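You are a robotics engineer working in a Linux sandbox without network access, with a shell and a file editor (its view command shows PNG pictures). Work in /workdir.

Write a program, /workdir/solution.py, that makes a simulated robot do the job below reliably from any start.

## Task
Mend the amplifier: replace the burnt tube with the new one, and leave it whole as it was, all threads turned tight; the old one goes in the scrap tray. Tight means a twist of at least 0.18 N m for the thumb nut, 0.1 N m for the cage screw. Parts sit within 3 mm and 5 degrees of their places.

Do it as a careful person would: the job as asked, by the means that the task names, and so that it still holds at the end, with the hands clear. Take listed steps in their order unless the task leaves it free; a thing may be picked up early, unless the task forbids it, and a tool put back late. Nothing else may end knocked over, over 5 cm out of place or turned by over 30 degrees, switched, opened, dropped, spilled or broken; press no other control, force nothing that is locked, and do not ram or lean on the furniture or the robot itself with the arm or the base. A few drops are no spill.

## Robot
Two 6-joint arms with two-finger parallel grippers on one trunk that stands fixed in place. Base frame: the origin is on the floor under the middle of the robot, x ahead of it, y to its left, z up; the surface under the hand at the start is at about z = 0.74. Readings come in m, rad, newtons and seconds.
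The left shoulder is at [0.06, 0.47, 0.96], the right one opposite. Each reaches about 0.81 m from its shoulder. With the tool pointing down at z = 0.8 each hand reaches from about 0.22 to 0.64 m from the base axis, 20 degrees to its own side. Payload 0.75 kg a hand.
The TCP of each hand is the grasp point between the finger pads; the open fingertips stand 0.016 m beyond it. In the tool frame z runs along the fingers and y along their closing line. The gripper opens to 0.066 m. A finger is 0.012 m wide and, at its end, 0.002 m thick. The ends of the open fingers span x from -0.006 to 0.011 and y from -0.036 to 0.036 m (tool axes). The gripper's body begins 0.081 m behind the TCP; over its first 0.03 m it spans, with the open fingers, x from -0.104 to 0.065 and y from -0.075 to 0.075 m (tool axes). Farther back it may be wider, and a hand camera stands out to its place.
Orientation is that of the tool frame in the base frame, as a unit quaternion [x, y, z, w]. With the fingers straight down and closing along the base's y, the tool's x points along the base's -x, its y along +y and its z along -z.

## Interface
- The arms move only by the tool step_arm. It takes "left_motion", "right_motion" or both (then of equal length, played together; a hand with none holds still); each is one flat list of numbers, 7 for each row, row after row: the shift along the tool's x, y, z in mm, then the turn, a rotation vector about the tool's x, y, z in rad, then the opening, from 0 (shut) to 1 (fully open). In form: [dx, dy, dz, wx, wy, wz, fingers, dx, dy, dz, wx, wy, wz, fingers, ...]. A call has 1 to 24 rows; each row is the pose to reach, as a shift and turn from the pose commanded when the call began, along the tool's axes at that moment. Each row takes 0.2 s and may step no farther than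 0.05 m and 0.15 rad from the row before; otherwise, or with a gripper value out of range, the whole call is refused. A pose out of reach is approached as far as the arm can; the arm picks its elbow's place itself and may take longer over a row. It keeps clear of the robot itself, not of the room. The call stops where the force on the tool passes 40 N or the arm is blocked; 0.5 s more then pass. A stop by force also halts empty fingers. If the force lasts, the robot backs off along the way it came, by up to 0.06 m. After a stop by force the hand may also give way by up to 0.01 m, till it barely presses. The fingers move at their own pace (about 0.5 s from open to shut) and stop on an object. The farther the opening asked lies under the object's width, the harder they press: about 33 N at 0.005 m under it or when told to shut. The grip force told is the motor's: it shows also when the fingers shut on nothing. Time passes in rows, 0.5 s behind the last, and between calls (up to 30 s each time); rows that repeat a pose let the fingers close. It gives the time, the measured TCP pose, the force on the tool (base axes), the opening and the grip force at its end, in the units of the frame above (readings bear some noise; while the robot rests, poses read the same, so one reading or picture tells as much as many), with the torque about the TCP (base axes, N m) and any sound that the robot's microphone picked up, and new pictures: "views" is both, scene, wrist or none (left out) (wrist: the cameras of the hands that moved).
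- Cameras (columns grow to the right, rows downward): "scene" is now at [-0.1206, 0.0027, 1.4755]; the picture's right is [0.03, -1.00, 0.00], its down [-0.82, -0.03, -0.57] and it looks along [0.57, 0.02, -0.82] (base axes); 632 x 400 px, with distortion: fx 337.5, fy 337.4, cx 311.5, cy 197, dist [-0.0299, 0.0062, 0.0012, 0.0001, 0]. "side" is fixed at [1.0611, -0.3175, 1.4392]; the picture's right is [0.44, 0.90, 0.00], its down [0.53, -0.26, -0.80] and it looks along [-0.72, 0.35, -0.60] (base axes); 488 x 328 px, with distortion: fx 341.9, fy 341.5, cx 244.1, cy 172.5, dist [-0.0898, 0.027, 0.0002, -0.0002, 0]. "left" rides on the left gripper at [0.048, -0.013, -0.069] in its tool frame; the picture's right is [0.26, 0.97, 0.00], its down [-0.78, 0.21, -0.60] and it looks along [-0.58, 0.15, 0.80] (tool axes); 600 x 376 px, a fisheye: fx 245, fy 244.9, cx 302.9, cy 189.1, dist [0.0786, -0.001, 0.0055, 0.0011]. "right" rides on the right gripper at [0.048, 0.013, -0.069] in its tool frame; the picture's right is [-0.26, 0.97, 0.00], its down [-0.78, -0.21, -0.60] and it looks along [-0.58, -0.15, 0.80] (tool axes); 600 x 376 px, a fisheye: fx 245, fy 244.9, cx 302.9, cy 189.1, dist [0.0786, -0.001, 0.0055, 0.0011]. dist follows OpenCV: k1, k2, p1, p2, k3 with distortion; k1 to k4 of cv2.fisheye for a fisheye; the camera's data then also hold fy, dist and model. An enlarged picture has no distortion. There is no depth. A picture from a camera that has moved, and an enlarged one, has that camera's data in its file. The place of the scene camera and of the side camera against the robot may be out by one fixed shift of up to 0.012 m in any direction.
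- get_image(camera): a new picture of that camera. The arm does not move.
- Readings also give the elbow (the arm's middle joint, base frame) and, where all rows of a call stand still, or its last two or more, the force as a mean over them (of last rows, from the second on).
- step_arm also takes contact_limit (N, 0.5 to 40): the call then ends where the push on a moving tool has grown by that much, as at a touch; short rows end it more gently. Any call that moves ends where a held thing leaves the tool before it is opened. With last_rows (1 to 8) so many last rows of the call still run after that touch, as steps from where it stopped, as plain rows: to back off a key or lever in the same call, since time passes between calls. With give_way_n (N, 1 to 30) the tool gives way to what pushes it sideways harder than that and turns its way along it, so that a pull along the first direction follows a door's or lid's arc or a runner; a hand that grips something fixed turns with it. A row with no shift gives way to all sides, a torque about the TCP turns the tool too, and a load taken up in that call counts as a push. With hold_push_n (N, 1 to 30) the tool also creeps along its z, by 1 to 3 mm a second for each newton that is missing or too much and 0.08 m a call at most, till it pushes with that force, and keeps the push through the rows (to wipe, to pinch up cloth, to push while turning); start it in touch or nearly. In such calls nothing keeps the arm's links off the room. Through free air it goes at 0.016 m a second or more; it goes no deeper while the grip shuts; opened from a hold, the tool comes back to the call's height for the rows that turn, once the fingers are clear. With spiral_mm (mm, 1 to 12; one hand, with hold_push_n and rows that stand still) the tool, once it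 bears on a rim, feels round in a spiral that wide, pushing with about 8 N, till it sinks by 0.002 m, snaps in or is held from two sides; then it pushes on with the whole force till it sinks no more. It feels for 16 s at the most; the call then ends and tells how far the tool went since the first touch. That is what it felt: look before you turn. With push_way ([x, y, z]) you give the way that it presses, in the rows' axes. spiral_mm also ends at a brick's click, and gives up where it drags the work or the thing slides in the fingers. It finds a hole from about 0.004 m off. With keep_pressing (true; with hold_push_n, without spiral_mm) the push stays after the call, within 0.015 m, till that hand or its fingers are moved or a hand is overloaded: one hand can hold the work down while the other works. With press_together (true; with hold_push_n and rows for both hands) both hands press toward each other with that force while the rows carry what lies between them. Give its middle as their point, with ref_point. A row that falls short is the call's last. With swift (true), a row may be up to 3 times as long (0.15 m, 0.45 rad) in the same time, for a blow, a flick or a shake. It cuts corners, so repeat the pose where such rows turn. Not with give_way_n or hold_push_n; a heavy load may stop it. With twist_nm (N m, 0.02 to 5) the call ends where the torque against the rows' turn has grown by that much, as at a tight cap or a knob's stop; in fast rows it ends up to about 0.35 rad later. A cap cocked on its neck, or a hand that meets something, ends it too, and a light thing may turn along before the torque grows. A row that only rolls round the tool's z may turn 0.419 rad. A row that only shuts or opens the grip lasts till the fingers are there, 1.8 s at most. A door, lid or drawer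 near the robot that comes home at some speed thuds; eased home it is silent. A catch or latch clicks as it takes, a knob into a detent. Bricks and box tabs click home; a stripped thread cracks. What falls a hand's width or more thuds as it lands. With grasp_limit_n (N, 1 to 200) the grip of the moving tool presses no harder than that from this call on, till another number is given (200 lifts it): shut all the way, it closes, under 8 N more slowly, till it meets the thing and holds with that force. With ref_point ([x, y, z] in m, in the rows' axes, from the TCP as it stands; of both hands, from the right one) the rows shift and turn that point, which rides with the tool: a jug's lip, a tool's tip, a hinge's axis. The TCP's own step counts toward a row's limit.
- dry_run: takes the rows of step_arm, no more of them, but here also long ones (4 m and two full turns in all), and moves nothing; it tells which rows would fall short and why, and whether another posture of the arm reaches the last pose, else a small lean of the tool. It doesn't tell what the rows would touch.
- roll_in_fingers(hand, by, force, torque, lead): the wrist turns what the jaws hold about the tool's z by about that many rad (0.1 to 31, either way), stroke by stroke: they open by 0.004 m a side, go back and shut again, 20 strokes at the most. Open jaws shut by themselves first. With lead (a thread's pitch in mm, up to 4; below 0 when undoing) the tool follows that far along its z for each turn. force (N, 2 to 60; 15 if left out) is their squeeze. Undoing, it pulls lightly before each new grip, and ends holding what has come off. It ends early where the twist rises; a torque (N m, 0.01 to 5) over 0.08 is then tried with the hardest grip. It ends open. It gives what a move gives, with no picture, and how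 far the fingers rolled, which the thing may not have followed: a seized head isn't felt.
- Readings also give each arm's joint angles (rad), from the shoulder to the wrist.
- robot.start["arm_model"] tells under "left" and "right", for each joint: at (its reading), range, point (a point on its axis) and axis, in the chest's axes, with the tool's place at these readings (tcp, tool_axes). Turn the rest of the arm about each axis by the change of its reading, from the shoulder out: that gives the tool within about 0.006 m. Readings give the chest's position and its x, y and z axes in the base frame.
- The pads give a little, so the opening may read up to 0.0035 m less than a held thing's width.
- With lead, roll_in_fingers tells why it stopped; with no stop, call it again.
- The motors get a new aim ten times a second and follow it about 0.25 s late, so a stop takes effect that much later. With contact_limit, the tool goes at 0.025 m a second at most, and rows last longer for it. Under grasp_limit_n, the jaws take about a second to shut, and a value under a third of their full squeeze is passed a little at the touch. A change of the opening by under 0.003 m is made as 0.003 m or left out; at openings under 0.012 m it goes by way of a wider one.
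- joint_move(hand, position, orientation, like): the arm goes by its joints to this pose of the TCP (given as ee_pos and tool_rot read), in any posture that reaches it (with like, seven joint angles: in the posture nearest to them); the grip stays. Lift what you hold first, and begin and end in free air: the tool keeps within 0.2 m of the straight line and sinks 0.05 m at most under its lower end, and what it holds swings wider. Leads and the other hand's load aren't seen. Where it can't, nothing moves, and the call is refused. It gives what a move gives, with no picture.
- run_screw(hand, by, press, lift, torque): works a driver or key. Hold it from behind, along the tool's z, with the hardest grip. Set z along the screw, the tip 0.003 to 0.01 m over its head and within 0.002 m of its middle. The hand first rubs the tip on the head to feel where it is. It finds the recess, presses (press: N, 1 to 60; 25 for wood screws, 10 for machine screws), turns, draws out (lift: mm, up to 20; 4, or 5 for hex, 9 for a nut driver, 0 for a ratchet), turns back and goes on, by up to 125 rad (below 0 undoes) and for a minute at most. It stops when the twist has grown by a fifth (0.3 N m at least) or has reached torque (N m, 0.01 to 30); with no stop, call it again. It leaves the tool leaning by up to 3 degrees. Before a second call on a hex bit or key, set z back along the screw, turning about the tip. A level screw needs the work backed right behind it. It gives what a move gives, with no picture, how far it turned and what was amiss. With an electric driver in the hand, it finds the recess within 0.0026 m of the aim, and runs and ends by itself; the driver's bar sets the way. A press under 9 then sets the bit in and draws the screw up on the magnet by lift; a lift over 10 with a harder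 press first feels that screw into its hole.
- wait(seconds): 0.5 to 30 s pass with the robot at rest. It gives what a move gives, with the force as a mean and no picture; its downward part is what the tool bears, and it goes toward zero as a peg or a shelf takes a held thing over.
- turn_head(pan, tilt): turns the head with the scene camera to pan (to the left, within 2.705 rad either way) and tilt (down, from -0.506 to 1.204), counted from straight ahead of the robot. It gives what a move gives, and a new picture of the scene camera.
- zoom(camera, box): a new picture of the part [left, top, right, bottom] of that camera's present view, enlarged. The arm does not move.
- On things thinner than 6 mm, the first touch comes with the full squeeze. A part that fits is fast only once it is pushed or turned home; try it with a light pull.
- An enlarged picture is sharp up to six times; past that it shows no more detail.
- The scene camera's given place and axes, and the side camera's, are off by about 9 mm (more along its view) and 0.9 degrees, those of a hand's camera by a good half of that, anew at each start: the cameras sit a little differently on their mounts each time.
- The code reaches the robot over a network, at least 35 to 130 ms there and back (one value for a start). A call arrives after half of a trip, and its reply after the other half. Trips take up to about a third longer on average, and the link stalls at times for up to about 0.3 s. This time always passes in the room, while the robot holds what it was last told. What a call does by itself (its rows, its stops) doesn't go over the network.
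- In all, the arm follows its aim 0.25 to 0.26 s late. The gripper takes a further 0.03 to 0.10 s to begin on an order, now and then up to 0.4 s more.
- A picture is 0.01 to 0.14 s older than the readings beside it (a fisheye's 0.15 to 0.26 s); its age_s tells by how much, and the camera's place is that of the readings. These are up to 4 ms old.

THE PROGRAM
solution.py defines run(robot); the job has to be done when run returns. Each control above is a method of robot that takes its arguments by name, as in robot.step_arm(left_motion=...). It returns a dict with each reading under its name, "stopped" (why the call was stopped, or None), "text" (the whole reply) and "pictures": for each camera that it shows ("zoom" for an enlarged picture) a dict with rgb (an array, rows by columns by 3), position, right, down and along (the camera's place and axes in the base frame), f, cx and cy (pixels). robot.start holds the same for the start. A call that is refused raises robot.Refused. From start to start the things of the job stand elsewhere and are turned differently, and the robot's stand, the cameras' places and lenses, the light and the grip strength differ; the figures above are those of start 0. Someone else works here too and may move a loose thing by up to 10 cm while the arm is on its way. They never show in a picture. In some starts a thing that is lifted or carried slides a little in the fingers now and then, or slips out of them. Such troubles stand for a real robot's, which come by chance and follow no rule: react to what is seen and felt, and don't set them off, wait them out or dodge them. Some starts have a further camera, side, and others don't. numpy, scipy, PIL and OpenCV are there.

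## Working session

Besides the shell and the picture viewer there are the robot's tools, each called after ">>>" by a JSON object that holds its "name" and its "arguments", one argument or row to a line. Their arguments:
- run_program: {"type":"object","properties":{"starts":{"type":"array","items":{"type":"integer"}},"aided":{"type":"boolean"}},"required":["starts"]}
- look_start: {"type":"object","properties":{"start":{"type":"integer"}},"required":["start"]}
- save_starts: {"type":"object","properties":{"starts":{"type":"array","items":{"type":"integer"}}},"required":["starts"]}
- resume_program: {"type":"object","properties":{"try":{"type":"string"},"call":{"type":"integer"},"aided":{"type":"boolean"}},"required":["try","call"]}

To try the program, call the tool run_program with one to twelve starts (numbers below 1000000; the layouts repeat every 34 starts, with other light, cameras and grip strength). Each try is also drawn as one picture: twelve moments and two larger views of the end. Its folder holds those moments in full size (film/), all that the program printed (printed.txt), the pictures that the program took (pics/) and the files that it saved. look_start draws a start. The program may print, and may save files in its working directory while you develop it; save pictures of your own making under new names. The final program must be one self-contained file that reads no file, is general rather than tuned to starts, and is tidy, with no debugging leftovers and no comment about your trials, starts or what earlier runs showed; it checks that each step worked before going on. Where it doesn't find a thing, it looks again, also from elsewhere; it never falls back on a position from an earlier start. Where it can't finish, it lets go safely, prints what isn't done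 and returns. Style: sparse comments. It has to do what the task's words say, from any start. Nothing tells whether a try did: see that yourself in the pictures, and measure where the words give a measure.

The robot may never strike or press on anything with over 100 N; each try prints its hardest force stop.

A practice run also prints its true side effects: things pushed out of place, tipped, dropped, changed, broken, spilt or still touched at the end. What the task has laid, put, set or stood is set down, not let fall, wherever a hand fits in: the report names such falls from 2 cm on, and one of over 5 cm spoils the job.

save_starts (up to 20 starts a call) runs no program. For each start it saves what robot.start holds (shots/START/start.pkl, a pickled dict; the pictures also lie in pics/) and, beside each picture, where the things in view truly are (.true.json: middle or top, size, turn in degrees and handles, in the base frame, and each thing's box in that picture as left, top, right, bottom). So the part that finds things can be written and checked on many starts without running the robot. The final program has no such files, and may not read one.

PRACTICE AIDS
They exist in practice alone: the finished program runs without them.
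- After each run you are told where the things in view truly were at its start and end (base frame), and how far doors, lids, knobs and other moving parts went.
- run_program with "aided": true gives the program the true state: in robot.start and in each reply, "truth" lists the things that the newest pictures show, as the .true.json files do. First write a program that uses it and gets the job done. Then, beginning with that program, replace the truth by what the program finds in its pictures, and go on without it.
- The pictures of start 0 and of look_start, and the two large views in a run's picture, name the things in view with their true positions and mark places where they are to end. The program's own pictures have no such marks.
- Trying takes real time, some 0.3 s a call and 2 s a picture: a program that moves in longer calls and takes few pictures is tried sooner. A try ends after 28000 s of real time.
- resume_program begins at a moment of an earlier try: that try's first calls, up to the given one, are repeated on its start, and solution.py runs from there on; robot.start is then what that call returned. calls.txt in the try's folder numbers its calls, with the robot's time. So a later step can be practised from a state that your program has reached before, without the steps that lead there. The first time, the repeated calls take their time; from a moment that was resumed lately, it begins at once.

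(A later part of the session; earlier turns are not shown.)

```bash
cd /workdir && cat src/d_parts.py src/f_thread.py && sed -n 985,1036p src/g_job.py && cat /tmp/cl.sh && cat dev/drv.py
```

```text
# ---------------------------------------------------------------- the parts

TABLE = 0.74
STRAP = 0.92
SCREW_SPAN = 0.108
BARS = 11.3  # mm between the cage's bars

# Places in the amplifier's axes: the origin is on the cage's strap, x runs to the right and y to the back.
POSTS = [shift(side * SCREW_SPAN, 0, 0) for side in (-1, 1)]
STUD = shift(-0.024, 0, -0.035)
SOCKETS = [shift(x, 0, -0.108) for x in (-0.06, 0.012)]


def screw_shape(eye):
    """A screw's head, with its underside at z = 0."""
    return np.vstack([ring(4.1, 4.0), ring(5.5, 2.6, LIGHT, facing=eye)])


def head_shape(eye):
    """The bright top of a screw's head, from afar."""
    return ring(5, 3, LIGHT)


def cage_shape(eye):
    """The top of the cage, with the strap at z = 0."""
    return np.vstack([edge((side * 45, s * 12, 0), (side * 124, s * 12, 0), count=18) for s in (1, -1) for side in (1, -1)]
                     + [oblong(252, 100, -2, count=30), oblong(77, 13, 29, count=12)]
                     + [ring(4.6, 3.5, LIGHT, (side * 108, 0), count=16) for side in (1, -1)])


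def cage_face(eye):
    """Axes (along, out, up) and sizes of the cage's front or right end, whichever faces the eye."""
    return (np.array([Y, X, Z]), 51, 126) if eye[0] > -eye[1] else (np.array([X, -Y, Z]), 126, 51)


def cage_frame_shape(eye):
    """The rims and corners of a face of the cage, and its top."""
    axes, half, out = cage_face(eye)
    rims = [edge((4 - half, y, z) @ axes, (half - 4, y, z) @ axes, s * Z, DARK, 30) for y, z, s in ((out, -10, -1), (out, -124, -1), (out - 3, -112, 1))]
    corners = [edge((s * (half - 0.5), out - 1, -4) @ axes, (s * (half - 0.5), out - 1, -122) @ axes, s * axes[0], DARK, 24) for s in (1, -1)]
    strap = [edge((side * 55, s * 12, 0), (side * 124, s * 12, 0)) for s in (1, -1) for side in (1, -1)]
    top = [edge((-120, s * 51, -2), (120, s * 51, -2), count=24) for s in (1, -1) if half < out]
    return np.vstack(rims + corners + strap + top)


def cage_face_shape(eye):
    axes, half, out = cage_face(eye)
    last = 9 if half > out else 3.5
    bars = [edge((x + s, out - 1.5, -16) @ axes, (x + s, out - 1.5, -104) @ axes, s * axes[0], DARK, 7)
            for x in np.arange(-last, last + 1) * BARS for s in (1, -1)]
    return np.vstack([cage_frame_shape(eye), *bars])


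def posts_shape(eye):
    """The upper ends of the two brass posts that take the cage's screws."""
    parts = []
    for post in POSTS:
        rows = np.vstack([ring(6.4, -2, YELLOW, facing=-eye), ring(6.4, -2, facing=eye), ring(2.2, -2, DARK, count=16),
                          walls(6.4, -40, -5, eye - post[:3, 3], YELLOW, 10)])
        parts.append(rows + np.pad(post[:3, 3], (0, 9)))
    return np.vstack(parts)


def nut_shape(eye):
    """The thumb nut, with its underside at z = 0."""
    return np.vstack([ring(13.3, 16, count=48), ring(3.3, 16, count=20)])


def bar_shape(eye):
    """The retainer bar, with its top at z = 0."""
    return np.vstack([oblong(106, 36, 0, RED, count=22), ring(11, 0, -RED, (36, 0)), ring(11, 0, -RED, (-36, 0)), ring(3, 0, -RED, count=14)])


def tube_shape(eye):
    """A tube along z, with the underside of its base at z = 0."""
    return np.vstack([walls(16.5, 1, 17, eye, DARK, 12), walls(13, 24, 61, eye, count=5), dome(13, 61, eye),
                      ring(16.5, 0, facing=None if eye[2] < 0 else eye), ring(16.5, 18, facing=eye)])


def tube_foot_shape(eye):
    """The part of a tube that shows while its top is gripped."""
    return np.vstack([walls(16.5, 1, 17, eye, DARK, 14), walls(13, 22, 42, eye, count=14), walls(4, -13, -7, eye, DARK, 5),
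                      ring(16.5, 0, DARK, facing=eye, count=44), ring(13, 18, facing=eye, count=36)])


def tube_key_shape(eye):
    """The base of a plugged tube, with the white key line on its front."""
    line = [edge((s * 1.6, -16.6, 2), (s * 1.6, -16.6, 16), s * X, LIGHT, 12) for s in (1, -1)]
    return np.vstack([walls(16.5, 2, 16, eye, DARK, 10), ring(16.5, 0, DARK, facing=eye, count=44), *line])


def tray_shape(eye):
    """The rim of the scrap tray."""
    return np.vstack([oblong(110, 140, 0, YELLOW, count=18), oblong(104, 134, 0, count=8)])


def leaflet_shape(eye):
    """The lower part of the leaflet that leans behind the amplifier, with the middle of its foot at the origin."""
    sides = [edge((s * 210, 0, 0), (s * 210, 90, 178), s * X, LIGHT, 16) for s in (1, -1)]
    return np.vstack([edge((-205, 0, 0), (205, 0, 0), -Y, LIGHT, 32), *sides])


def amp_boxes(amp):
    return [box(amp, (280, 190, 56), (0, 36, -152)), box(amp, (250, 72, 80), (0, 90, -84)),
            box(amp, (10, 10, 104), (-24, 0, -72)), box(amp, (34, 34, 84), (66, 0, -82)),
            *[box(amp @ post, (14, 14, 122), (0, 0, -63)) for post in POSTS]]


@dataclass(frozen=True)
class Part:
    """A part that is taken off and parked."""
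    name: str
    shape: object
    size: tuple       # mm
    origin: float     # height of its origin over its foot
    grip: float       # width between the fingers
    margin: float     # bare table wanted round it
    distance: float   # distance wanted from other things
    merit: float      # the least merit of a true fit

    def boxes(self, pose):
        return [box(pose, self.size, (0, 0, self.size[2] / 2 - self.origin / MM))]


CAGE = Part('cage', cage_shape, (252, 102, 154), 0.124, 0.014, 0.038, 0.22, 0.33)
NUT = Part('thumb nut', nut_shape, (27, 27, 16), 0.0, 0.027, 0.05, 0.09, 0.42)
BAR = Part('retainer bar', bar_shape, (106, 36, 12), 0.012, 0.037, 0.04, 0.08, 0.27)


# ---------------------------------------------------------------- threads

TURNS = 6
PITCH = 1 * MM
STROKE = 2.9


class Thread:
    """A screw or nut that one hand turns with its fingers; the seat is the middle of its underside when tight."""

    def __init__(self, arm, seat, width, height, rise=0.0):
        self.arm, self.seat, self.width, self.height, self.rise = arm, seat.copy(), width, height, rise
        self.opening = width + 0.008
        # A tall part bears more lean, which keeps the arm away from full stretch.
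        self.upright = arm.leaned(frame(DOWN, seat + Z * 0.004 + TIPS), 0.28 + 20 * height)[:3, :3]
        self.slope = norm(self.upright[:2, 2])
        # The fingers keep off what lies under a tall part, lest they drag it round.
        self.free = max(0, height - 4 * MM) * (0.2 + 0.8 * self.slope)

    def pose(self, roll, tips):
        """The hand about the part, with its fingertips at a height over the seat."""
        pivot = min(self.rise + self.height / 2, tips + 8 * MM)
        axis = frame(self.upright, self.seat + Z * pivot) @ shift(0, 0, pivot - tips - TIP)
        return self.arm.rolled(axis, roll) @ shift(-0.8 * MM, 0, 0)

    def lowest(self, pose):
        corners = [(x, s * (self.opening / 2 + 0.002), TIP) for x in finger_section(TIP, 0)[:2] for s in (1, -1)]
        return apply(pose, corners)[:, 2].min()

    def level_roll(self, wanted):
        """A roll near the wanted one; a leaning hand grips with both fingers at one height."""
        if self.slope < 0.06:
            return wanted
        rolls = np.arange(-STROKE, STROKE + 0.05, 0.1)
        return min(rolls, key=lambda r: abs(self.pose(r, 0)[2, 1]) + 0.03 * abs(r - wanted))

    def feel_seat(self):
        arm, pose = self.arm, self.pose(self.level_roll(self.arm.q[5]), 0)
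        arm.set_grip(self.opening)
        arm.hover(pose, 8 * MM + self.rise)
        if arm.lower(pose, 7 * MM) < -4.5 * MM:
            raise Trouble('nothing is under the fingers')
        self.seat[2] = self.lowest(arm.pose)

    def stand_up(self, roll):
        """Close the fingers bit by bit round a screw that leans in its hole, which tips it in."""
        arm = self.arm
        pose = self.pose(roll, 0.0025 + 0.015 * abs(self.pose(roll, 0)[2, 1])) @ shift(-1.5 * MM, 0, 0)
        arm.set_grip(0.036)
        arm.hover(pose, 0.012, within=1.5 * MM)
        arm.lower(pose)
        for width in np.linspace(0.028, self.width + 0.002, 5):
            arm.set_grip(width)
        arm.let_go(0.036, 0.016)

    def take(self, roll, clear=0.0):
        """Let go, turn the open hand to a roll and grip again, so far clear of the seat."""
        arm, roll, clear = self.arm, self.level_roll(roll), clear + self.free
        spare = 0.3 * (self.rise + self.height - self.free - 4 * MM)
        low = max(clear + 0.3 * MM + spare, self.slope * (0.003 + spare))
        for attempt in range(16):
            if arm.grip == 0:
                arm.set_grip(self.opening)
            miss = arm.place(self.pose(roll, low))
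            slack = attempt * 0.06 * MM
            if clear and self.lowest(arm.pose) - self.seat[2] < 0.2 * MM and miss[2] > 0.5 * MM:
                arm.bias[2] += 0.4 * MM
            if norm(miss[:2]) < 1.3 * MM + slack and -0.8 * MM - spare - slack < miss[2] < (0.6 * MM + spare + slack if clear else 1):
                arm.set_grip(0)
                if arm.holds(self.width):
                    return
        raise Trouble('the fingers do not get hold of a threaded part')

    def turn(self, way, most=2 * STROKE, **options):
        """One stroke, tightening if way is 1; tells the turns made."""
        arm, spin = self.arm, way * self.arm.chain.spin
        self.take(-spin * STROKE, PITCH * (way > 0))
        begin = arm.q[5]
        # A leaning grip wobbles, and the head creeps out of the fingers the farther it is turned.
        room = self.rise - PITCH * (way > 0) + self.height - self.free - 1.2 * MM - self.slope * (self.width + MM)
        angle = np.clip(room / (0.22 * self.width * self.slope + 1e-9), 1.3, min(STROKE - spin * begin, most))
        arm.roll(begin + spin * angle, **options)
        turns = max(0, abs(arm.q[5] - begin) - (0 if arm.holds(self.width) else 0.6)) / (2 * np.pi)
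        self.rise = float(np.clip(self.rise - way * turns * PITCH, 0, TURNS * PITCH))
        return turns

    def undo(self, turns):
        for _ in range(30):
            turns -= self.turn(-1, 2 * np.pi * turns)
            if turns < 0.05:
                return
        raise Trouble('a thread does not come undone')

    def twist(self, angle, step, **options):
        """A short tightening turn with the deepest grip; tells whether it was stopped."""
        arm, spin = self.arm, self.arm.chain.spin
        self.take(float(np.clip(arm.q[5], -1.2, 1.2)))
        arm.roll(arm.aim[5] + spin * angle, step, **options)
        return 'torque' in arm.cell.cut

    def do_up(self, torque):
        """Turn the part down till it resists with a torque, then as tight as the fingers can."""
        turns, stops = 0.0, 0
        # The wrist's torque cannot be told in a far leaning hand, so there the turns are counted.
        while self.slope < 0.12 or turns < TURNS + 2:
            if turns > 2.5 * TURNS:
                raise Trouble('a thread does not come tight')
            turns += max(0.1, self.turn(1, twist_nm=0.085))
            if self.arm.cell.cut and self.rise < 1.5 * MM:
                self.rise, stops = 0.0, stops + 1
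                self.twist(1.0, 0.2)
                if self.twist(0.6, 0.08, twist_nm=torque) or stops > 5:
                    break
        for _ in range(3):
            self.twist(0.7, 0.2)
                self.present(left)
                right.travel(self.base_grip(left.pose @ left.held, 0.045), 1.03)
                self.settle_tube()
        raise Trouble('the new tube does not go into its socket the right way')

    # ------------------------------------------------------------ the whole job

    def steps(self):
        follow = ('see whether the amplifier has moved', self.follow_amp)
        take_off = lambda part: (f'take the {part.name} off', partial(self.take_off, part))
        return [('calibrate the arms', self.calibrate), ('find the amplifier', self.find_amp),
                ('undo the left cage screw', partial(self.undo_screw, 0)), ('undo the right cage screw', partial(self.undo_screw, 1)),
                take_off(CAGE), follow, take_off(NUT), follow, take_off(BAR),
                ('tell which tube is burnt', self.find_burnt), ('put the burnt tube in the scrap tray', self.scrap_burnt), follow,
                ('plug the new tube in', self.fit_new), follow, ('put the retainer bar back', self.bar_on),
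                ('put the thumb nut back', self.nut_on), ('tighten the thumb nut', self.do_nut), follow, ('put the cage back', self.cage_on),
                ('tighten the left cage screw', partial(self.do_screw, 0)), ('tighten the right cage screw', partial(self.do_screw, 1))]

    def attempt(self, text, step, tries=6):
        self.cell.fallen = None
        for again in range(tries):
            try:
                if again:
                    self.back_off()
                step()
                return True
            except Exception as trouble:
                print(f'{text}: {trouble}')
                note('TROUBLE', trouble)
        return False

    def back_off(self):
        """Draw empty hands back along their fingers, and lift what the others hold unless it is stuck."""
        for arm in sorted(self.cell.arms, key=lambda arm: arm.held is not None):
            if arm.held is not None and arm.height() < HIGH:
                start = arm.height()
                self.cell.play({arm: arm.route(arm.raised(arm.pose, 0.04), step=0.008)})
                if self.cell.cut and arm.height() < start + 0.01:
                    arm.held = None
            if arm.held is None and arm.height() < 1.04:
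                arm.set_grip(max(arm.width + 0.012, 0.03))
                arm.go(arm.leaned(arm.pose @ shift(0, 0, -0.04), 0.22), step=0.012)

    def empty_hands(self):
        if self.left.held is not None:
            self.park(self.part) if self.part else self.hand_to_right()
        if self.right.held is not None:
            self.lay_down(self.right)

    def clear_hands(self):
        for arm in self.cell.arms:
            self.rest(arm)
#!/bin/bash
awk '/===== cageon/{p=1} p' runs/$1/log.txt | grep -v "^# fit\|zoom\|^#   miss" | python3 -c "
import sys,re
out='';n=0
for l in sys.stdin:
    if l.startswith('# heads'):
        l=re.sub(r'[,\[\]]','',l[8:]).strip(); print(out,'H',re.sub(' +',' ',l)); out=''
    elif l.startswith('# tipped'):
        if 'True' in l: print('   TIPPED',l[9:].replace('np.','').strip())
    elif l.startswith('#'): print(out,l[:90].strip()); out=''
    else:
        a=l.split()
        if len(a)>3:
            k=a[3].split('<')[0][:2]; m=re.search(r'F=\[(.*?)\]',l)
            out+=(a[0] if not out else '')+k+(('(%.0f)'%float(m.group(1).split()[2])) if m and k in('lo','fe') else '')+' '
"
# development driver: logs, overlays, checkpoints
exec(open('/workdir/dev/env.py').read())
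import traceback, inspect, io
class Bot:
    def __init__(s,robot): s.robot=robot; s.start=robot.start; s.Refused=robot.Refused; s.n=0; s.clock=robot.start['clock']; s.last=robot.start; s.job=None; s.truth={}
    def __getattr__(s,name):
        def f(**kw):
            r=getattr(s.robot,name)(**kw); s.n+=1; s.clock=r.get('clock',s.clock); s.last=r
            for t in r.get('truth') or []: s.truth.setdefault(t['name'],[]); s.truth[t['name']]=[x for x in s.truth[t['name']] if x[0]==s.n]+[(s.n,t)]
            who=[f.function for f in inspect.stack(0)[2:8] if '/src/' in f.filename and f.function not in ('play','drive','call')][:3]
            if name=='step_arm':
                for a in s.job.cell.arms:
                    if a.side+'_motion' in kw:
                        a.read(r); LOG.write(f"{s.n} {s.clock:.1f} {a.side[0]} {'<'.join(who)} n={len(kw[a.side+'_motion'])//7} tip={(apply(a.pose,TIPS)*1000).round(1)} tilt={np.degrees(a.pose[:2,2]).round(1)} q6={a.q[5]:.3f} bend={a.q[2]-a.chain.straight:.2f} w={a.width*1000:.1f} sq={a.squeeze:.0f} F={np.array(r[a.side+'_ft_force'])} {extra(r)}\n")
            else: LOG.write(f"{s.n} {s.clock:.1f} {name} {'<'.join(who)} {extra(r)[:200] if name not in ('zoom','get_image') else ''}\n")
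            LOG.flush()
            return r
        return f
def note(*a):
    if a[0]=='TROUBLE':
        tb=traceback.extract_tb(a[1].__traceback__); a=(*a,type(a[1]).__name__,[f'{f.name}:{f.lineno}' for f in tb[1:]]); print('   at call',BOT.n,a[2:])
    LOG.write('# '+' '.join(str(x) for x in a)+'\n')
_fit=sol.fit; FITS=[]
def fit_logged(shape,pose,views,shifts,turns=(0,0,0),grain=0.2,**k):
    M,q=_fit(shape,pose,views,shifts,turns,grain,**k); g=gap(pose,M); name=getattr(shape,'__name__','shape'); i=len(FITS)
    if name=='<lambda>' or (name=='head_shape' and shifts[0]<5): return M,q
    quiet=name in ('cage_frame_shape','cage_face_shape')
    if not quiet: note(f'fit{i} {name} v={len(views)} at {(M[:3,3]*1000).round(1)} moved {(g[:3]*1000).round(1)} {np.degrees(g[3:]).round(1)} merit {q:.2f}')
    for j,v in enumerate(views[:3]):
        try: cv2.imwrite(f'f/{i:03d}_{j}.jpg',draw(v,shape,M,300,label=f'{i} {name[:-6]} {q:.2f}'))
        except Exception as e: note('draw',e)
    for v in views:
        if not hasattr(v,'vid'): v.vid=len(SHOTS); keep(v.vid,v)
    FITS.append(dict(name=name,guess=pose,pose=M,merit=q,views=[v.vid for v in views],shifts=shifts,turns=turns,grain=grain))
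    return M,q
_place=sol.Arm.place
def place_logged(self,*a,**k):
    m=_place(self,*a,**k); LOG.write(f'#   miss {(m*1000).round(1)} bias {(self.bias*1000).round(1)}\n'); return m
sol.Arm.place=place_logged
sol.fit=fit_logged; sol.note=note
def save(job,bot,name):
    class P(pickle.Pickler):
        def persistent_id(s,o): return 'bot' if o is bot else ('part:'+o.name if isinstance(o,sol.Part) else None)
    for vs in job.views.values():
        for v in vs: v.cache={}; v.__dict__.pop('fingers',None)
    with open(f'ck_{bot.clock:.1f}_{name}.pkl','wb') as f: P(f).dump(job)
class OldPart: pass
def restore(bot,ck=None):
    n=start_no(); fs=_g.glob(ck) if ck else [f for f in sorted(_g.glob(f'/workdir/runs/*_start{n}/ck_*.pkl')) if abs(float(os.path.basename(f).split('_')[1])-bot.clock)<1.2]
    class U(pickle.Unpickler):
        def persistent_load(s,i): return bot if i=='bot' else next(p for p in vars(sol).values() if isinstance(p,sol.Part) and p.name==i[5:])
        def find_class(s,m,n): return OldPart if n=='Part' else super().find_class(m,n)
    job=U(open(fs[-1],'rb')).load(); print('restored',fs[-1])
    for vs in job.views.values():
        for v in vs: v.__dict__.pop('vid',None)
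    parts={p.name:p for p in vars(sol).values() if isinstance(p,sol.Part)}
    job.parked={parts[p.name]:M for p,M in job.parked.items()}
    job.grips={parts[p.name]:M for p,M in getattr(job,'grips',{}).items()}
    job.homes={parts[p.name]:M for p,M in getattr(job,'homes',{}).items()}
    if job.amp: job.tables={a:sol.Table(job.views[a],job.amp[a]) for a in job.cell.arms}
    if not hasattr(job.cell,'head'): job.cell.head=View(pickle.load(open(f'/workdir/shots/{n}/start.pkl','rb'))['pictures']['scene'])
    if getattr(job,'leaflet',None) is None and job.amp: job.leaflet=sol.find_leaflet(job.views.values(),job.amp[job.left])
    for t in job.threads.values(): t.free=max(0,t.height-0.004)*(0.2+0.8*t.slope)
    job.cell.__dict__.setdefault('snapped',False); job.__dict__.setdefault('posts',None); job.__dict__.setdefault('tight',{})
    for a in job.cell.arms:
        if not hasattr(a,'held'): a.held=None
        a.__dict__.setdefault('miss',np.zeros(3))
        if not hasattr(a,'bias'): a.bias=np.zeros(3); a.lead=np.zeros(6)
    return job
def stages(robot,names,after=None):
    global LOG,BOT
    LOG=open('log.txt','w'); os.makedirs('f',exist_ok=True); bot=BOT=Bot(robot); t0=time.time()
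    job=bot.job=restore(bot) if bot.clock>0 else sol.Job(bot)
    try:
        for name in names:
            label=name if isinstance(name,str) else name.__name__
            note('=====',label); getattr(job,name)() if isinstance(name,str) else name(job)
            job.cell.call('wait',seconds=0.5); save(job,bot,label); print(f'{label} ok t={bot.clock:.0f} n={bot.n} real={time.time()-t0:.0f}')
    except Exception as e:
        tb=traceback.extract_tb(e.__traceback__); print('FAILED',repr(e),f't={bot.clock:.0f} n={bot.n}',[f'{f.name}:{f.lineno}' for f in tb[1:]])
    finally:
        pickle.dump(SHOTS,open('shots.pkl','wb')); pickle.dump(FITS,open('fits.pkl','wb'))
def snap(job,tag,point=None,radius=0.16,names=()):
    """scene-camera picture (enlarged round a point) and the truth of named things"""
    cell=job.cell; os.makedirs('s',exist_ok=True)
    if not hasattr(job,'scene'): job.scene=View(pickle.load(open(f'/workdir/shots/{start_no()%34}/start.pkl','rb'))['pictures']['scene'])
    lens=job.scene; uv=lens.project(np.array(point)+radius*np.vstack([lens.pose[:3,:2].T*[[1],[0.7]],-lens.pose[:3,:2].T*[[1],[0.7]]]))
    r=cell.call('zoom',camera='scene',box=[int(v) for v in (*uv.min(0).clip(0),*np.minimum(uv.max(0),lens.size))]); cv2.imwrite(f's/{tag}.jpg',(255*(r['pictures']['zoom']['rgb'][...,::-1]/255.)**0.7).astype(np.uint8))
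    note('snap',tag,[(t['name'],t['centre'],t['yaw'],t['tilt']) for t in r.get('truth') or [] if t['name'] in names])
def hand(job,arm,tag,names=()):
    os.makedirs('s',exist_ok=True); r=job.cell.call('get_image',camera=arm.side); v=View(r['pictures'][arm.side],arm); keep(tag,v)
    cv2.imwrite(f's/{tag}.jpg',(255*(v.rgb[...,::-1]/255.)**0.7).astype(np.uint8))
    note('hand',tag,[(t['name'],t['centre'],t['yaw'],t['tilt']) for t in r.get('truth') or [] if t['name'] in names]); return v
NAMES=['cal','amp','u0','u1','cageoff','p0','nutoff','p1','baroff','which','scrap','p2','new','p3','baron','nuton','nuttight','p4','cageon','d0','d1']
def full(robot,until=None,start=None,ck=None,prep=None):
    """the solution's own step loop, with logs and checkpoints"""
    global LOG,BOT
    LOG=open('log.txt','w'); os.makedirs('f',exist_ok=True); bot=BOT=Bot(robot); t0=time.time()
    job=bot.job=restore(bot,ck) if bot.clock>0 else sol.Job(bot); job.__dict__.setdefault('done',0); line=[]
    if 'part' not in job.__dict__:
        job.part=None; job.cell.fallen=None; job.done+=job.done>7
        for k in ('head_error','deck','burnt'): job.__dict__.setdefault(k,None)
    if start is not None: job.done=NAMES.index(start)
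    if bot.clock>0:
        for a in job.cell.arms: a.read(robot.start)
    try:
        for k,(text,step) in enumerate(job.steps()):
            if k<job.done: continue
            note('=====',NAMES[k])
            if prep:
                def step(real=step,todo=[prep]):
                    if todo: todo.pop()(job); raise Trouble('resumed')
                    real()
                prep=None
            if not job.attempt(text,step): print('GAVE UP at',NAMES[k]); break
            job.done=k+1; job.cell.call('wait',seconds=0.5); save(job,bot,NAMES[k]); line.append(f'{NAMES[k]}@{bot.n}')
            if NAMES[k] in SNAPS: snap(job,NAMES[k],job.amp[job.left][:3,3]-Z*0.07,0.17,SNAPS[NAMES[k]])
            if NAMES[k]==until: break
        if until is None: job.attempt('empty',job.empty_hands); job.attempt('clear',job.clear_hands)
    except Exception as e:
        tb=traceback.extract_tb(e.__traceback__); print('FAILED',repr(e),[f'{f.name}:{f.lineno}' for f in tb[1:]])
        try:
            job.cell.call('wait',seconds=1.0); r=job.cell.call('get_image',camera='scene'); cv2.imwrite('fail.png',r['pictures']['scene']['rgb'][...,::-1])
        except Exception as e: print(e)
    finally:
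        print(line[-1:],f't={bot.clock:.0f} n={bot.n} real={time.time()-t0:.0f} cpu={time.process_time():.0f}')
        pickle.dump(SHOTS,open('shots.pkl','wb')); pickle.dump(FITS,open('fits.pkl','wb'))
SNAPS={}
```

```bash
cd /workdir && grep -n "def screw_heads" -A32 src/e_find.py; grep -n "def tipped" -A22 src/e_find.py; grep -n "def held_cage" -A16 src/e_find.py; ls runs | tail -40
```

```text
58:def screw_heads(cage, view, reach=3.5):
59-    """Where the heads that lie on the cage's strap are, and the merits of their fits."""
60-    poses, merits = zip(*(fit(head_shape, cage @ post, [view], (reach, reach, 0), grain=0.4) for post in POSTS))
61-    return np.array(poses)[:, :3, 3], merits
62-
63-
64-def tipped(before, after):
65-    """Whether a screw's head looks changed between two pairs of view and place; its recess, which spins, is left out."""
66-    grid = np.stack(np.meshgrid(*[np.arange(-10, 10.1, 0.25)] * 2, 3), -1)[:, :, 0] * MM
67-    old, new = (np.log(view.sample(view.grey, view.project(head + grid)) + 14) for view, head in (before, after))
68-    rim = np.float32(np.abs(norm(grid[..., :2]) - 5.05 * MM) < 1.85 * MM)
69-    return cv2.matchTemplate(new, old[12:-12, 12:-12], cv2.TM_CCOEFF_NORMED, mask=rim[12:-12, 12:-12].copy()).max() < 0.9
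70-
71-
72-def seated_cage(guess, view):
73-    """The cage on the amplifier in one picture of its front, or None; the span of its screw heads tells the depth."""
74-    poses, found = [guess @ shift(x, y, 0) for x, y in product(np.linspace(-0.049, 0.049, 15), repeat=2)], []
75-    poses = [guess, find_cage([view], STRAP)[0]] + sorted(poses, key=lambda M: -sum(screw_heads(M, view, 5)[1]))[:10]
76-    for pose in [M for M in poses if M is not None]:
77-        for reach in (6, 5, 3.5):
78-            heads = screw_heads(pose, view, reach)[0]
79-            heads = view.eye + (heads - view.eye) * 2 * SCREW_SPAN / norm(heads[1] - heads[0])
80-            pose = flat_pose(*heads.mean(0), heading(heads[1] - heads[0]))
81-        pose, merit = fit(cage_face_shape, pose, [view], (2.5, 4, 4), (1.5, 1, 1), 0.4)
82-        found.append((merit + min(screw_heads(pose, view)[1]), pose))
83-    merit, pose = max(found, key=lambda pair: pair[0])
84-    return pose if merit > 1.2 else None
85-
86-
87-def held_cage(guess, view):
88-    """The cage near a guess in a picture of its front, and how well its screw heads agree.
89-
90-    Bars and rims repeat, so the bright heads tell which is which.
64:def tipped(before, after):
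65-    """Whether a screw's head looks changed between two pairs of view and place; its recess, which spins, is left out."""
66-    grid = np.stack(np.meshgrid(*[np.arange(-10, 10.1, 0.25)] * 2, 3), -1)[:, :, 0] * MM
67-    old, new = (np.log(view.sample(view.grey, view.project(head + grid)) + 14) for view, head in (before, after))
68-    rim = np.float32(np.abs(norm(grid[..., :2]) - 5.05 * MM) < 1.85 * MM)
69-    return cv2.matchTemplate(new, old[12:-12, 12:-12], cv2.TM_CCOEFF_NORMED, mask=rim[12:-12, 12:-12].copy()).max() < 0.9
70-
71-
72-def seated_cage(guess, view):
73-    """The cage on the amplifier in one picture of its front, or None; the span of its screw heads tells the depth."""
74-    poses, found = [guess @ shift(x, y, 0) for x, y in product(np.linspace(-0.049, 0.049, 15), repeat=2)], []
75-    poses = [guess, find_cage([view], STRAP)[0]] + sorted(poses, key=lambda M: -sum(screw_heads(M, view, 5)[1]))[:10]
76-    for pose in [M for M in poses if M is not None]:
77-        for reach in (6, 5, 3.5):
78-            heads = screw_heads(pose, view, reach)[0]
79-            heads = view.eye + (heads - view.eye) * 2 * SCREW_SPAN / norm(heads[1] - heads[0])
80-            pose = flat_pose(*heads.mean(0), heading(heads[1] - heads[0]))
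81-        pose, merit = fit(cage_face_shape, pose, [view], (2.5, 4, 4), (1.5, 1, 1), 0.4)
82-        found.append((merit + min(screw_heads(pose, view)[1]), pose))
83-    merit, pose = max(found, key=lambda pair: pair[0])
84-    return pose if merit > 1.2 else None
85-
86-
87:def held_cage(guess, view):
88-    """The cage near a guess in a picture of its front, and how well its screw heads agree.
89-
90-    Bars and rims repeat, so the bright heads tell which is which.
91-    """
92-    found = []
93-    for step in (0, 1, -1, 2, -2, 3, -3):
94-        pose = fit(cage_frame_shape, guess @ shift(0, 0, step * 0.008), [view], (14, 0, 6), (0, 6, 0), 0.7)[0]
95-        pose = fit(cage_face_shape, pose, [view], (BARS / 2, 0, 2), (0, 1, 0), 0.6)[0]
96-        found += [(sum(screw_heads(M, view)[1]), M) for M in (pose @ shift(k * BARS * MM, 0, 0) for k in range(-2, 3))]
97-        merit, best = max(found, key=lambda pair: pair[0] - 6 * norm((pair[1] - guess)[:3, 3]))
98-        if merit > 1.15:
99-            break
100-    return fit(cage_face_shape, best, [view], (2, 0, 2), (0.6, 1, 1), 0.4)[0], merit
101-
102-
103-class Table(Plan):
093_start630
094_start453
095_start605
096_start605
097_start605
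098_start609
099_start609
100_start609
101_start631
101_start632
101_start633
101_start634
101_start635
101_start636
101_start637
101_start638
101_start639
101_start640
101_start641
101_start642
102_start643
102_start644
102_start645
102_start646
102_start647
102_start648
102_start649
102_start650
102_start651
102_start652
102_start653
102_start654
103_start452
103_start521
103_start589
103_start596
103_start640
103_start646
103_start647
103_start650
```

```bash
cd /workdir && for r in 589 452 521; do echo "=== $r"; /tmp/cl.sh 103_start$r | cut -c1-200 | head -70; done
```

```text
=== 589
 # ===== cageon
568go se go lo ro lo ro lo al se go pl pl lo(5) se go go go  H 1.53 -1.7 -5.4 153.3 -2.1 -5.6 157.9 1.2 0.2 -0.1 frame -2.6 -5.6 153.2 -2.6 -5.3 157.9
587go se go  H 1.61 1.8 -5.2 38.5 0.7 -5.3 40.5 0.5 -0.1 -0.1 frame 0.6 -5.1 38.5 0.7 -4.9 40.5
592pl pl lo(2)  H 1.63 0.8 -1.8 16.9 -0.5 -0.3 18.6 0.4 0.1 -0.6 frame -0.4 -1.6 16.9 -0.3 0.2 18.6
597lo(2)  H 1.62 1.5 -1.4 12.9 0.2 0.8 14.5 0.4 0.2 -0.6 frame 0.3 -1.1 12.9 0.4 1.0 14.5
600pl pl pl pl pl lo(1)  H 1.62 -0.6 0.9 18.9 -1.5 -0.5 20.1 0.3 0.1 0.1 frame -1.7 0.4 18.8 -1.6 -0.3 20.1
608lo(2)  H 1.62 -1.0 0.7 15.3 -2.1 -0.4 16.2 0.2 -0. 0.2 frame -2.0 0.9 15.3 -1.9 -0.1 16.2
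611pl pl pl lo(0)  H 1.52 -2.6 1.2 7.2 -0.3 -1.2 9.0 0.5 0.2 0.1 frame -0.4 -0.5 7.2 -0.3 -1.2 9.0
617pl pl pl lo(3)  H 1.6 -3.1 -1.0 18.7 1.7 0.8 15.9 -0.7 -0. 0.1 frame 0.9 0.4 18.6 1.0 -0.2 15.9
623pl pl pl pl pl pl lo(1)  H 1.61 -2.8 -1.3 18.0 2.2 0.2 16.7 -0.3 -0.2 0.1 frame 1.2 -0.2 18.0 1.2 -0.7 16.7
632pl pl pl pl pl pl lo(-2)  H 1.61 -3.1 -0.0 17.0 1.8 -0.3 17.2 0.1 -0. 0.7 frame 1.0 1.2 17.0 1.1 -1.6 17.2
641pl pl pl pl pl pl pl lo(3)  H 1.6 -2.4 -0.2 17.2 2.3 0.8 15.7 -0.4 -0. 0.4 frame 1.6 1.3 17.1 1.6 -0.4 15.7
651lo(1)  H 1.62 -2.5 0.3 11.6 2.6 1.0 10.5 -0.3 -0.3 0.4 frame 1.5 1.5 11.6 1.6 -0.2 10.6
654pl pl lo(1)  H 1.61 -1.3 -0.6 17.2 2.3 0.0 17.7 0.1 0.3 0.5 frame 2.6 1.0 17.2 2.7 -1.1 17.7
659lo(2)  H 1.61 -1.0 0.2 12.6 2.6 0.1 13.8 0.3 0.5 0.6 frame 3.0 1.5 12.7 3.0 -1.1 13.8
662pl lo(2)  H 1.62 -2.6 0.2 17.7 1.2 0.5 17.1 -0.1 0.2 0.4 frame 1.5 1.2 17.7 1.5 -0.7 17.1
666lo(2)  H 1.62 -2.2 0.2 13.8 1.6 0.8 13.3 -0.1 0.3 0.4 frame 1.8 1.5 13.8 1.8 -0.4 13.3
669pl pl pl pl pl lo(2)  H 1.62 -2.6 -0.9 15.3 1.1 -0.6 16.2 0.2 -0.2 0.4 frame 1.3 0.1 15.3 1.4 -1.5 16.2
677lo(3)  H 1.62 -2.5 -0.7 10.3 1.2 -0.6 11.1 0.2 -0.3 0.4 frame 1.3 0.5 10.3 1.4 -1.5 11.1
680pl pl pl pl pl pl pl lo(2)  H 1.62 -1.2 0.5 17.6 2.4 0.4 17.2 -0.1 0. 0.6 frame 2.7 1.7 17.6 2.8 -0.7 17.2
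690lo(2)  H 1.61 -2.1 0.8 12.9 1.7 0.7 12.6 -0.1 0. 0.5 frame 1.9 1.8 12.9 1.9 -0.3 12.6
693pl lo(3)  H 1.62 -1.5 -0.1 17.5 2.3 -0.3 16.9 -0.2 -0.2 0.5 frame 2.4 0.9 17.5 2.5 -1.3 16.9
697lo(2)  H 1.62 -1.7 -0.4 11.8 2.2 -0.7 11.2 -0.1 -0.2 0.5 frame 2.3 0.7 11.8 2.4 -1.5 11.2
700lo(7)  H 1.13 -0.2 -0.3 6.3 4.7 1.0 0.5 -1.5 0.2 0.1 frame 3.9 0.7 6.2 3.9 0.2 0.5
703go lo(4)  H 1.14 -0.6 -0.8 6.3 4.3 0.8 0.4 -1.5 0.1 0.3 frame 3.5 0.5 6.1 3.5 -0.8 0.4
707fe(1)  H 1.12 0.3 -0.4 6.6 5.1 0.8 0.2 -1.6 0. -0. frame 4.4 0.6 6.4 4.3 0.4 0.2
710go lo(2)  H 1.12 -1.9 -1.1 9.2 2.6 3.8 16.1 1.8 1.1 -1. frame 2.0 0.1 9.3 2.0 3.5 16.0
714go lo(2)  H 1.14 -3.4 0.2 10.4 1.3 4.9 14.7 1.1 1.6 -0.8 frame 0.6 1.6 10.5 0.6 4.5 14.7
718fe(-0)  H 1.15 -4.4 7.1 2.8 0.1 11.6 2.5 -0.1 1.1 -0.9 frame -0.4 8.2 2.8 -0.4 11.4 2.5
=== 452
 # ===== cageon
602go se go lo ro lo ro lo al se go pl lo(6) pl se go go go  H 1.54 -1.8 -7.4 153.5 -3.2 -8.4 160.2 1.8 0.3 0.4 frame -2.0 -6.9 153.5 -2.3 -8.6 160.3
621go se go  H 1.65 2.7 -4.7 33.8 1.8 -5.2 39.9 1.6 -0.4 0.3 frame 2.7 -4.7 33.8 2.5 -6.2 39.9
626pl pl lo(2)  H 1.64 1.1 -1.5 18.3 -0.1 2.1 20.2 0.5 0.2 -0.5 frame 1.3 -0.6 18.3 1.1 1.0 20.2
631pl pl lo(2)  H 1.64 -0.3 0.3 15.1 -1.6 -0.6 17.5 0.7 -0.1 0.3 frame -0.4 0.8 15.1 -0.6 -0.6 17.5
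636lo(3)  H 1.65 -0.1 0.8 11.4 -1.2 -0.1 14.0 0.7 0.1 0.6 frame 0.0 1.4 11.4 -0.1 -1.1 14.1
639pl pl pl pl lo(2)  H 1.66 0.8 0.6 19.5 -0.3 -0.9 22.6 0.8 -0.3 0.6 frame 0.8 0.8 19.5 0.7 -1.7 22.6
646lo(3)  H 1.66 0.7 0.9 14.7 -0.4 -0.6 18.7 1.1 -0.3 0.5 frame 0.7 0.9 14.7 0.5 -1.2 18.7
649pl pl lo(1)  H 1.65 1.1 -1.2 10.9 -0.1 -1.0 12.9 0.5 -0.3 0. frame 1.0 -1.0 10.9 0.8 -1.4 12.9
654lo(2)  H 1.65 0.3 0.2 8.2 0.2 0.5 9.9 0.5 -0.4 0. frame 1.1 0.5 8.2 1.0 0.0 9.9
657lo(1)  H 1.35 -0.4 2.2 3.5 2.1 -0.7 3.3 -0.1 -0.2 -0.3 frame 0.1 -0.8 3.5 -0.0 0.1 3.3
   TIPPED [False_, True_]
660go  H 1.66 0.4 -0.3 7.9 0.9 2.0 9.0 0.3 -0.3 -0.1 frame 0.7 0.2 7.9 0.5 0.4 9.0
663lo(10)  H 1.19 -0.3 3.6 1.8 2.6 1.1 -0.1 -0.5 -0.2 -0.1 frame 1.5 0.4 1.8 1.4 0.7 -0.1
=== 521
 # ===== cageon
709go se go lo ro lo ro lo al se go pl lo(5) se go  # TROUBLE something has slipped out of the left hand Lost ['cage_on:533', 'go:294', 'drive
724se go go se an go lo ro lo ro lo se go lo ro lo ro lo al se go pl lo(6) se go go go  H 0.9 -1.3 -9.4 152.3 -0.9 -5.8 156.1 -3.5 0.2 0.4 frame 0.7 -8.3 152.3 0.0 -8.5 156.1
752go se go  H 0.76 4.7 -5.2 38.4 1.8 -3.7 41.0 0.7 1.5 -0.7 frame 1.3 -5.5 38.4 0.6 -5.0 41.0
757pl pl pl pl lo(14)  H 0.87 2.3 2.4 25.6 -1.0 2.5 35.6 3. -1.6 -0.9 frame -0.5 -1.0 25.4 -1.4 4.6 35.6
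764pl pl pl pl pl lo(15)  H 0.57 3.5 -4.3 28.3 1.2 -2.0 33.7 -5.1 -0.4 0.6 frame 0.6 -5.9 28.2 -0.1 -3.5 33.7
772pl pl pl pl pl pl pl lo(15)  H 0.59 2.3 -0.2 11.4 -1.3 -6.0 10.0 -6.1 0.8 2. frame 1.1 -1.6 11.4 0.4 -7.4 9.9
782pl pl pl pl pl pl pl lo(4)  H 1.12 8.3 4.5 8.2 2.3 0.3 7.8 -0.1 -0.2 -0.7 frame 6.7 1.5 8.2 6.1 4.0 7.8
792pl pl pl lo(2)  H 0.97 3.6 -2.4 11.6 -1.8 1.4 12.0 0.1 -0.1 -1.5 frame 2.3 -3.2 11.6 1.6 2.6 12.0
798pl pl pl pl pl pl pl lo(3)  H 1.04 4.3 0.5 14.0 3.9 0.1 15.0 0.3 -0.3 -1. frame 3.0 -1.3 14.0 2.3 2.5 15.0
808pl pl lo(2)  H 1.02 -0.1 -0.8 18.4 1.2 7.7 18.0 -0.1 0.2 -1. frame -1.2 -1.7 18.4 -1.9 2.1 18.0
813pl pl lo(2)  H 1.03 0.3 -0.6 15.1 -1.8 -5.5 15.4 0.1 0.1 0.6 frame -0.8 -1.5 15.1 -1.5 -4.0 15.5
818pl pl pl pl pl pl pl lo(1)  H 1.06 0.2 0.6 19.5 1.4 6.9 19.1 -0.1 0.1 -0.3 frame -0.9 0.9 19.5 -1.5 1.9 19.1
828pl pl lo(0)  H 0.99 0.5 -1.0 14.9 -1.2 -7.0 13.6 -0.4 -0.2 1.4 frame -0.3 -0.2 14.9 -1.0 -5.4 13.6
833pl pl pl lo(2)  H 1.07 -0.1 -0.7 15.2 -0.8 -8.8 15.8 0.2 0.3 0.1 frame -1.1 -0.3 15.2 -1.7 -0.6 15.8
839pl pl pl pl pl pl lo(2)  H 1.07 0.7 0.7 20.7 -5.4 1.8 21.7 0.3 -0.3 -1.4 frame -0.5 1.2 20.7 -1.2 6.4 21.6
848lo(7)  H 0.94 0.1 2.4 5.2 6.3 11.1 9.1 -0.3 -0.4 -2.4 frame 2.5 1.8 5.2 1.7 8.4 9.0
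851go lo(5)  H 0.88 8.8 2.5 4.1 5.0 0.7 10.4 -0.6 0.2 -0.1 frame 6.1 -1.8 4.0 5.4 -1.7 10.4
855fe(8)  H 0.85 10.3 1.5 -0.1 11.4 8.0 8.9 -1.6 0.8 0.3 frame 10.3 7.6 -0.0 9.5 9.3 8.9
858go lo(6)  H 0.72 3.9 0.9 1.4 2.2 5.3 7.8 -2.2 0.6 -0.4 frame 5.3 0.7 1.4 4.5 4.2 7.8
862go lo(7)  H 0.75 1.9 3.8 1.4 5.4 7.7 8.4 -1.4 0.3 -0.8 frame 5.2 1.9 1.5 4.4 7.8 8.4
866fe(4)  H 0.79 2.8 3.5 0.4 4.8 -6.4 9.2 -0.6 2.7 2.3 frame 4.0 5.1 0.5 3.0 -4.0 9.1
869go  # TROUBLE the cage does not go down on its pins Trouble ['cage_on:550']
870se go ba go go go  H 1.07 -3.8 2.8 148.2 -5.3 8.4 147.0 -0.3 -1.4 -1.8 frame -4.4 -0.7 148.3 -5.2 6.0 147.0
877go se go  H 0.9 -4.9 -6.0 37.5 -5.7 2.9 37.4 -0.7 -0.5 -0.6 frame -5.2 -3.0 37.4 -5.9 4.3 37.3
882go an pl pl lo(2)  H 0.61 1.0 -3.4 16.9 -0.1 -3.6 19.0 0.2 0.5 3.2 frame 0.3 -0.3 16.8 -0.4 -0.3 19.0
889pl lo(3)  H 0.66 1.2 -1.9 15.5 0.1 -2.4 17.8 -0. 0.5 3.1 frame 0.7 0.8 15.5 0.0 1.3 17.8
893pl pl lo(2)  H 0.67 -0.0 -0.3 17.9 -1.9 0.4 17.7 -0.4 0.5 3. frame -0.8 2.7 17.9 -1.4 3.7 17.7
898lo(3)  H 0.69 0.7 -0.2 15.8 -1.7 1.5 16.6 -0.3 0.5 2.7 frame -0.2 2.8 15.8 -0.9 4.6 16.6
901pl lo(4)  H 0.67 -0.9 0.0 16.4 -1.1 1.6 15.8 -0.4 0.4 2.7 frame -0.2 3.4 16.4 -0.8 2.9 15.8
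905lo(5)  H 0.61 1.1 0.0 15.4 -0.8 1.0 16.1 -0.6 0.5 2.5 frame 0.6 3.6 15.4 -0.0 3.4 16.1
908lo(6)  H 0.78 1.7 0.1 13.5 -0.1 0.1 15.6 -1.1 0.3 2.1 frame 1.3 3.4 13.5 0.6 2.8 15.6
   TIPPED [True_, False_]
911go  H 1.16 1.8 1.6 47.1 1.1 -6.8 44.2 -0.7 0.8 1.1 frame 2.4 2.6 47.1 1.8 -1.5 44.3
914pl pl pl pl pl lo(2)  H 0.68 1.8 0.2 43.1 2.5 -3.8 38.8 -0.6 -0. 2. frame 2.9 3.1 43.1 2.1 -2.5 38.8
922pl pl lo(14)  H 0.85 2.3 0.6 33.5 3.6 3.7 41.9 -1.8 0.1 0.6 frame 3.5 1.2 33.5 2.7 -1.2 41.8
927pl pl lo(17)  H 0.89 1.5 6.6 33.1 2.1 3.0 42.5 -1.2 -0.5 0.7 frame 1.2 1.7 33.0 0.4 -1.1 42.3
932pl pl  # TROUBLE stopped in row 6 (left hand): the force on the tool passed its limit at 40 N (th
934se go ba go go go  H 0.99 8.7 -4.5 129.0 4.9 -13.7 124.6 -1.2 0.2 1.1 frame 5.3 -5.7 129.1 4.6 -10.0 124.6
941go se go  H 0.92 -1.6 -3.5 51.6 0.9 -9.2 56.2 1.6 0.3 0.2 frame 1.6 -7.2 51.6 0.9 -8.4 56.2
946go an pl pl lo(2)  H 0.67 -0.9 1.1 16.0 -1.7 -8.3 17.8 0.2 -1. 0.4 frame -1.2 -1.3 16.0 -1.8 -1.0 17.9
953pl lo(3)  H 0.97 -2.6 2.2 -3.1 3.0 5.9 -3.1 0. -1.5 -1.5 frame 0.7 -1.3 -3.0 -0.0 4.4 -3.1
957lo(6)  H 0.72 2.8 -0.8 -15.4 2.4 5.6 -10.5 -0.4 -0.8 -1.3 frame 1.4 0.5 -15.4 0.7 7.1 -10.6
```

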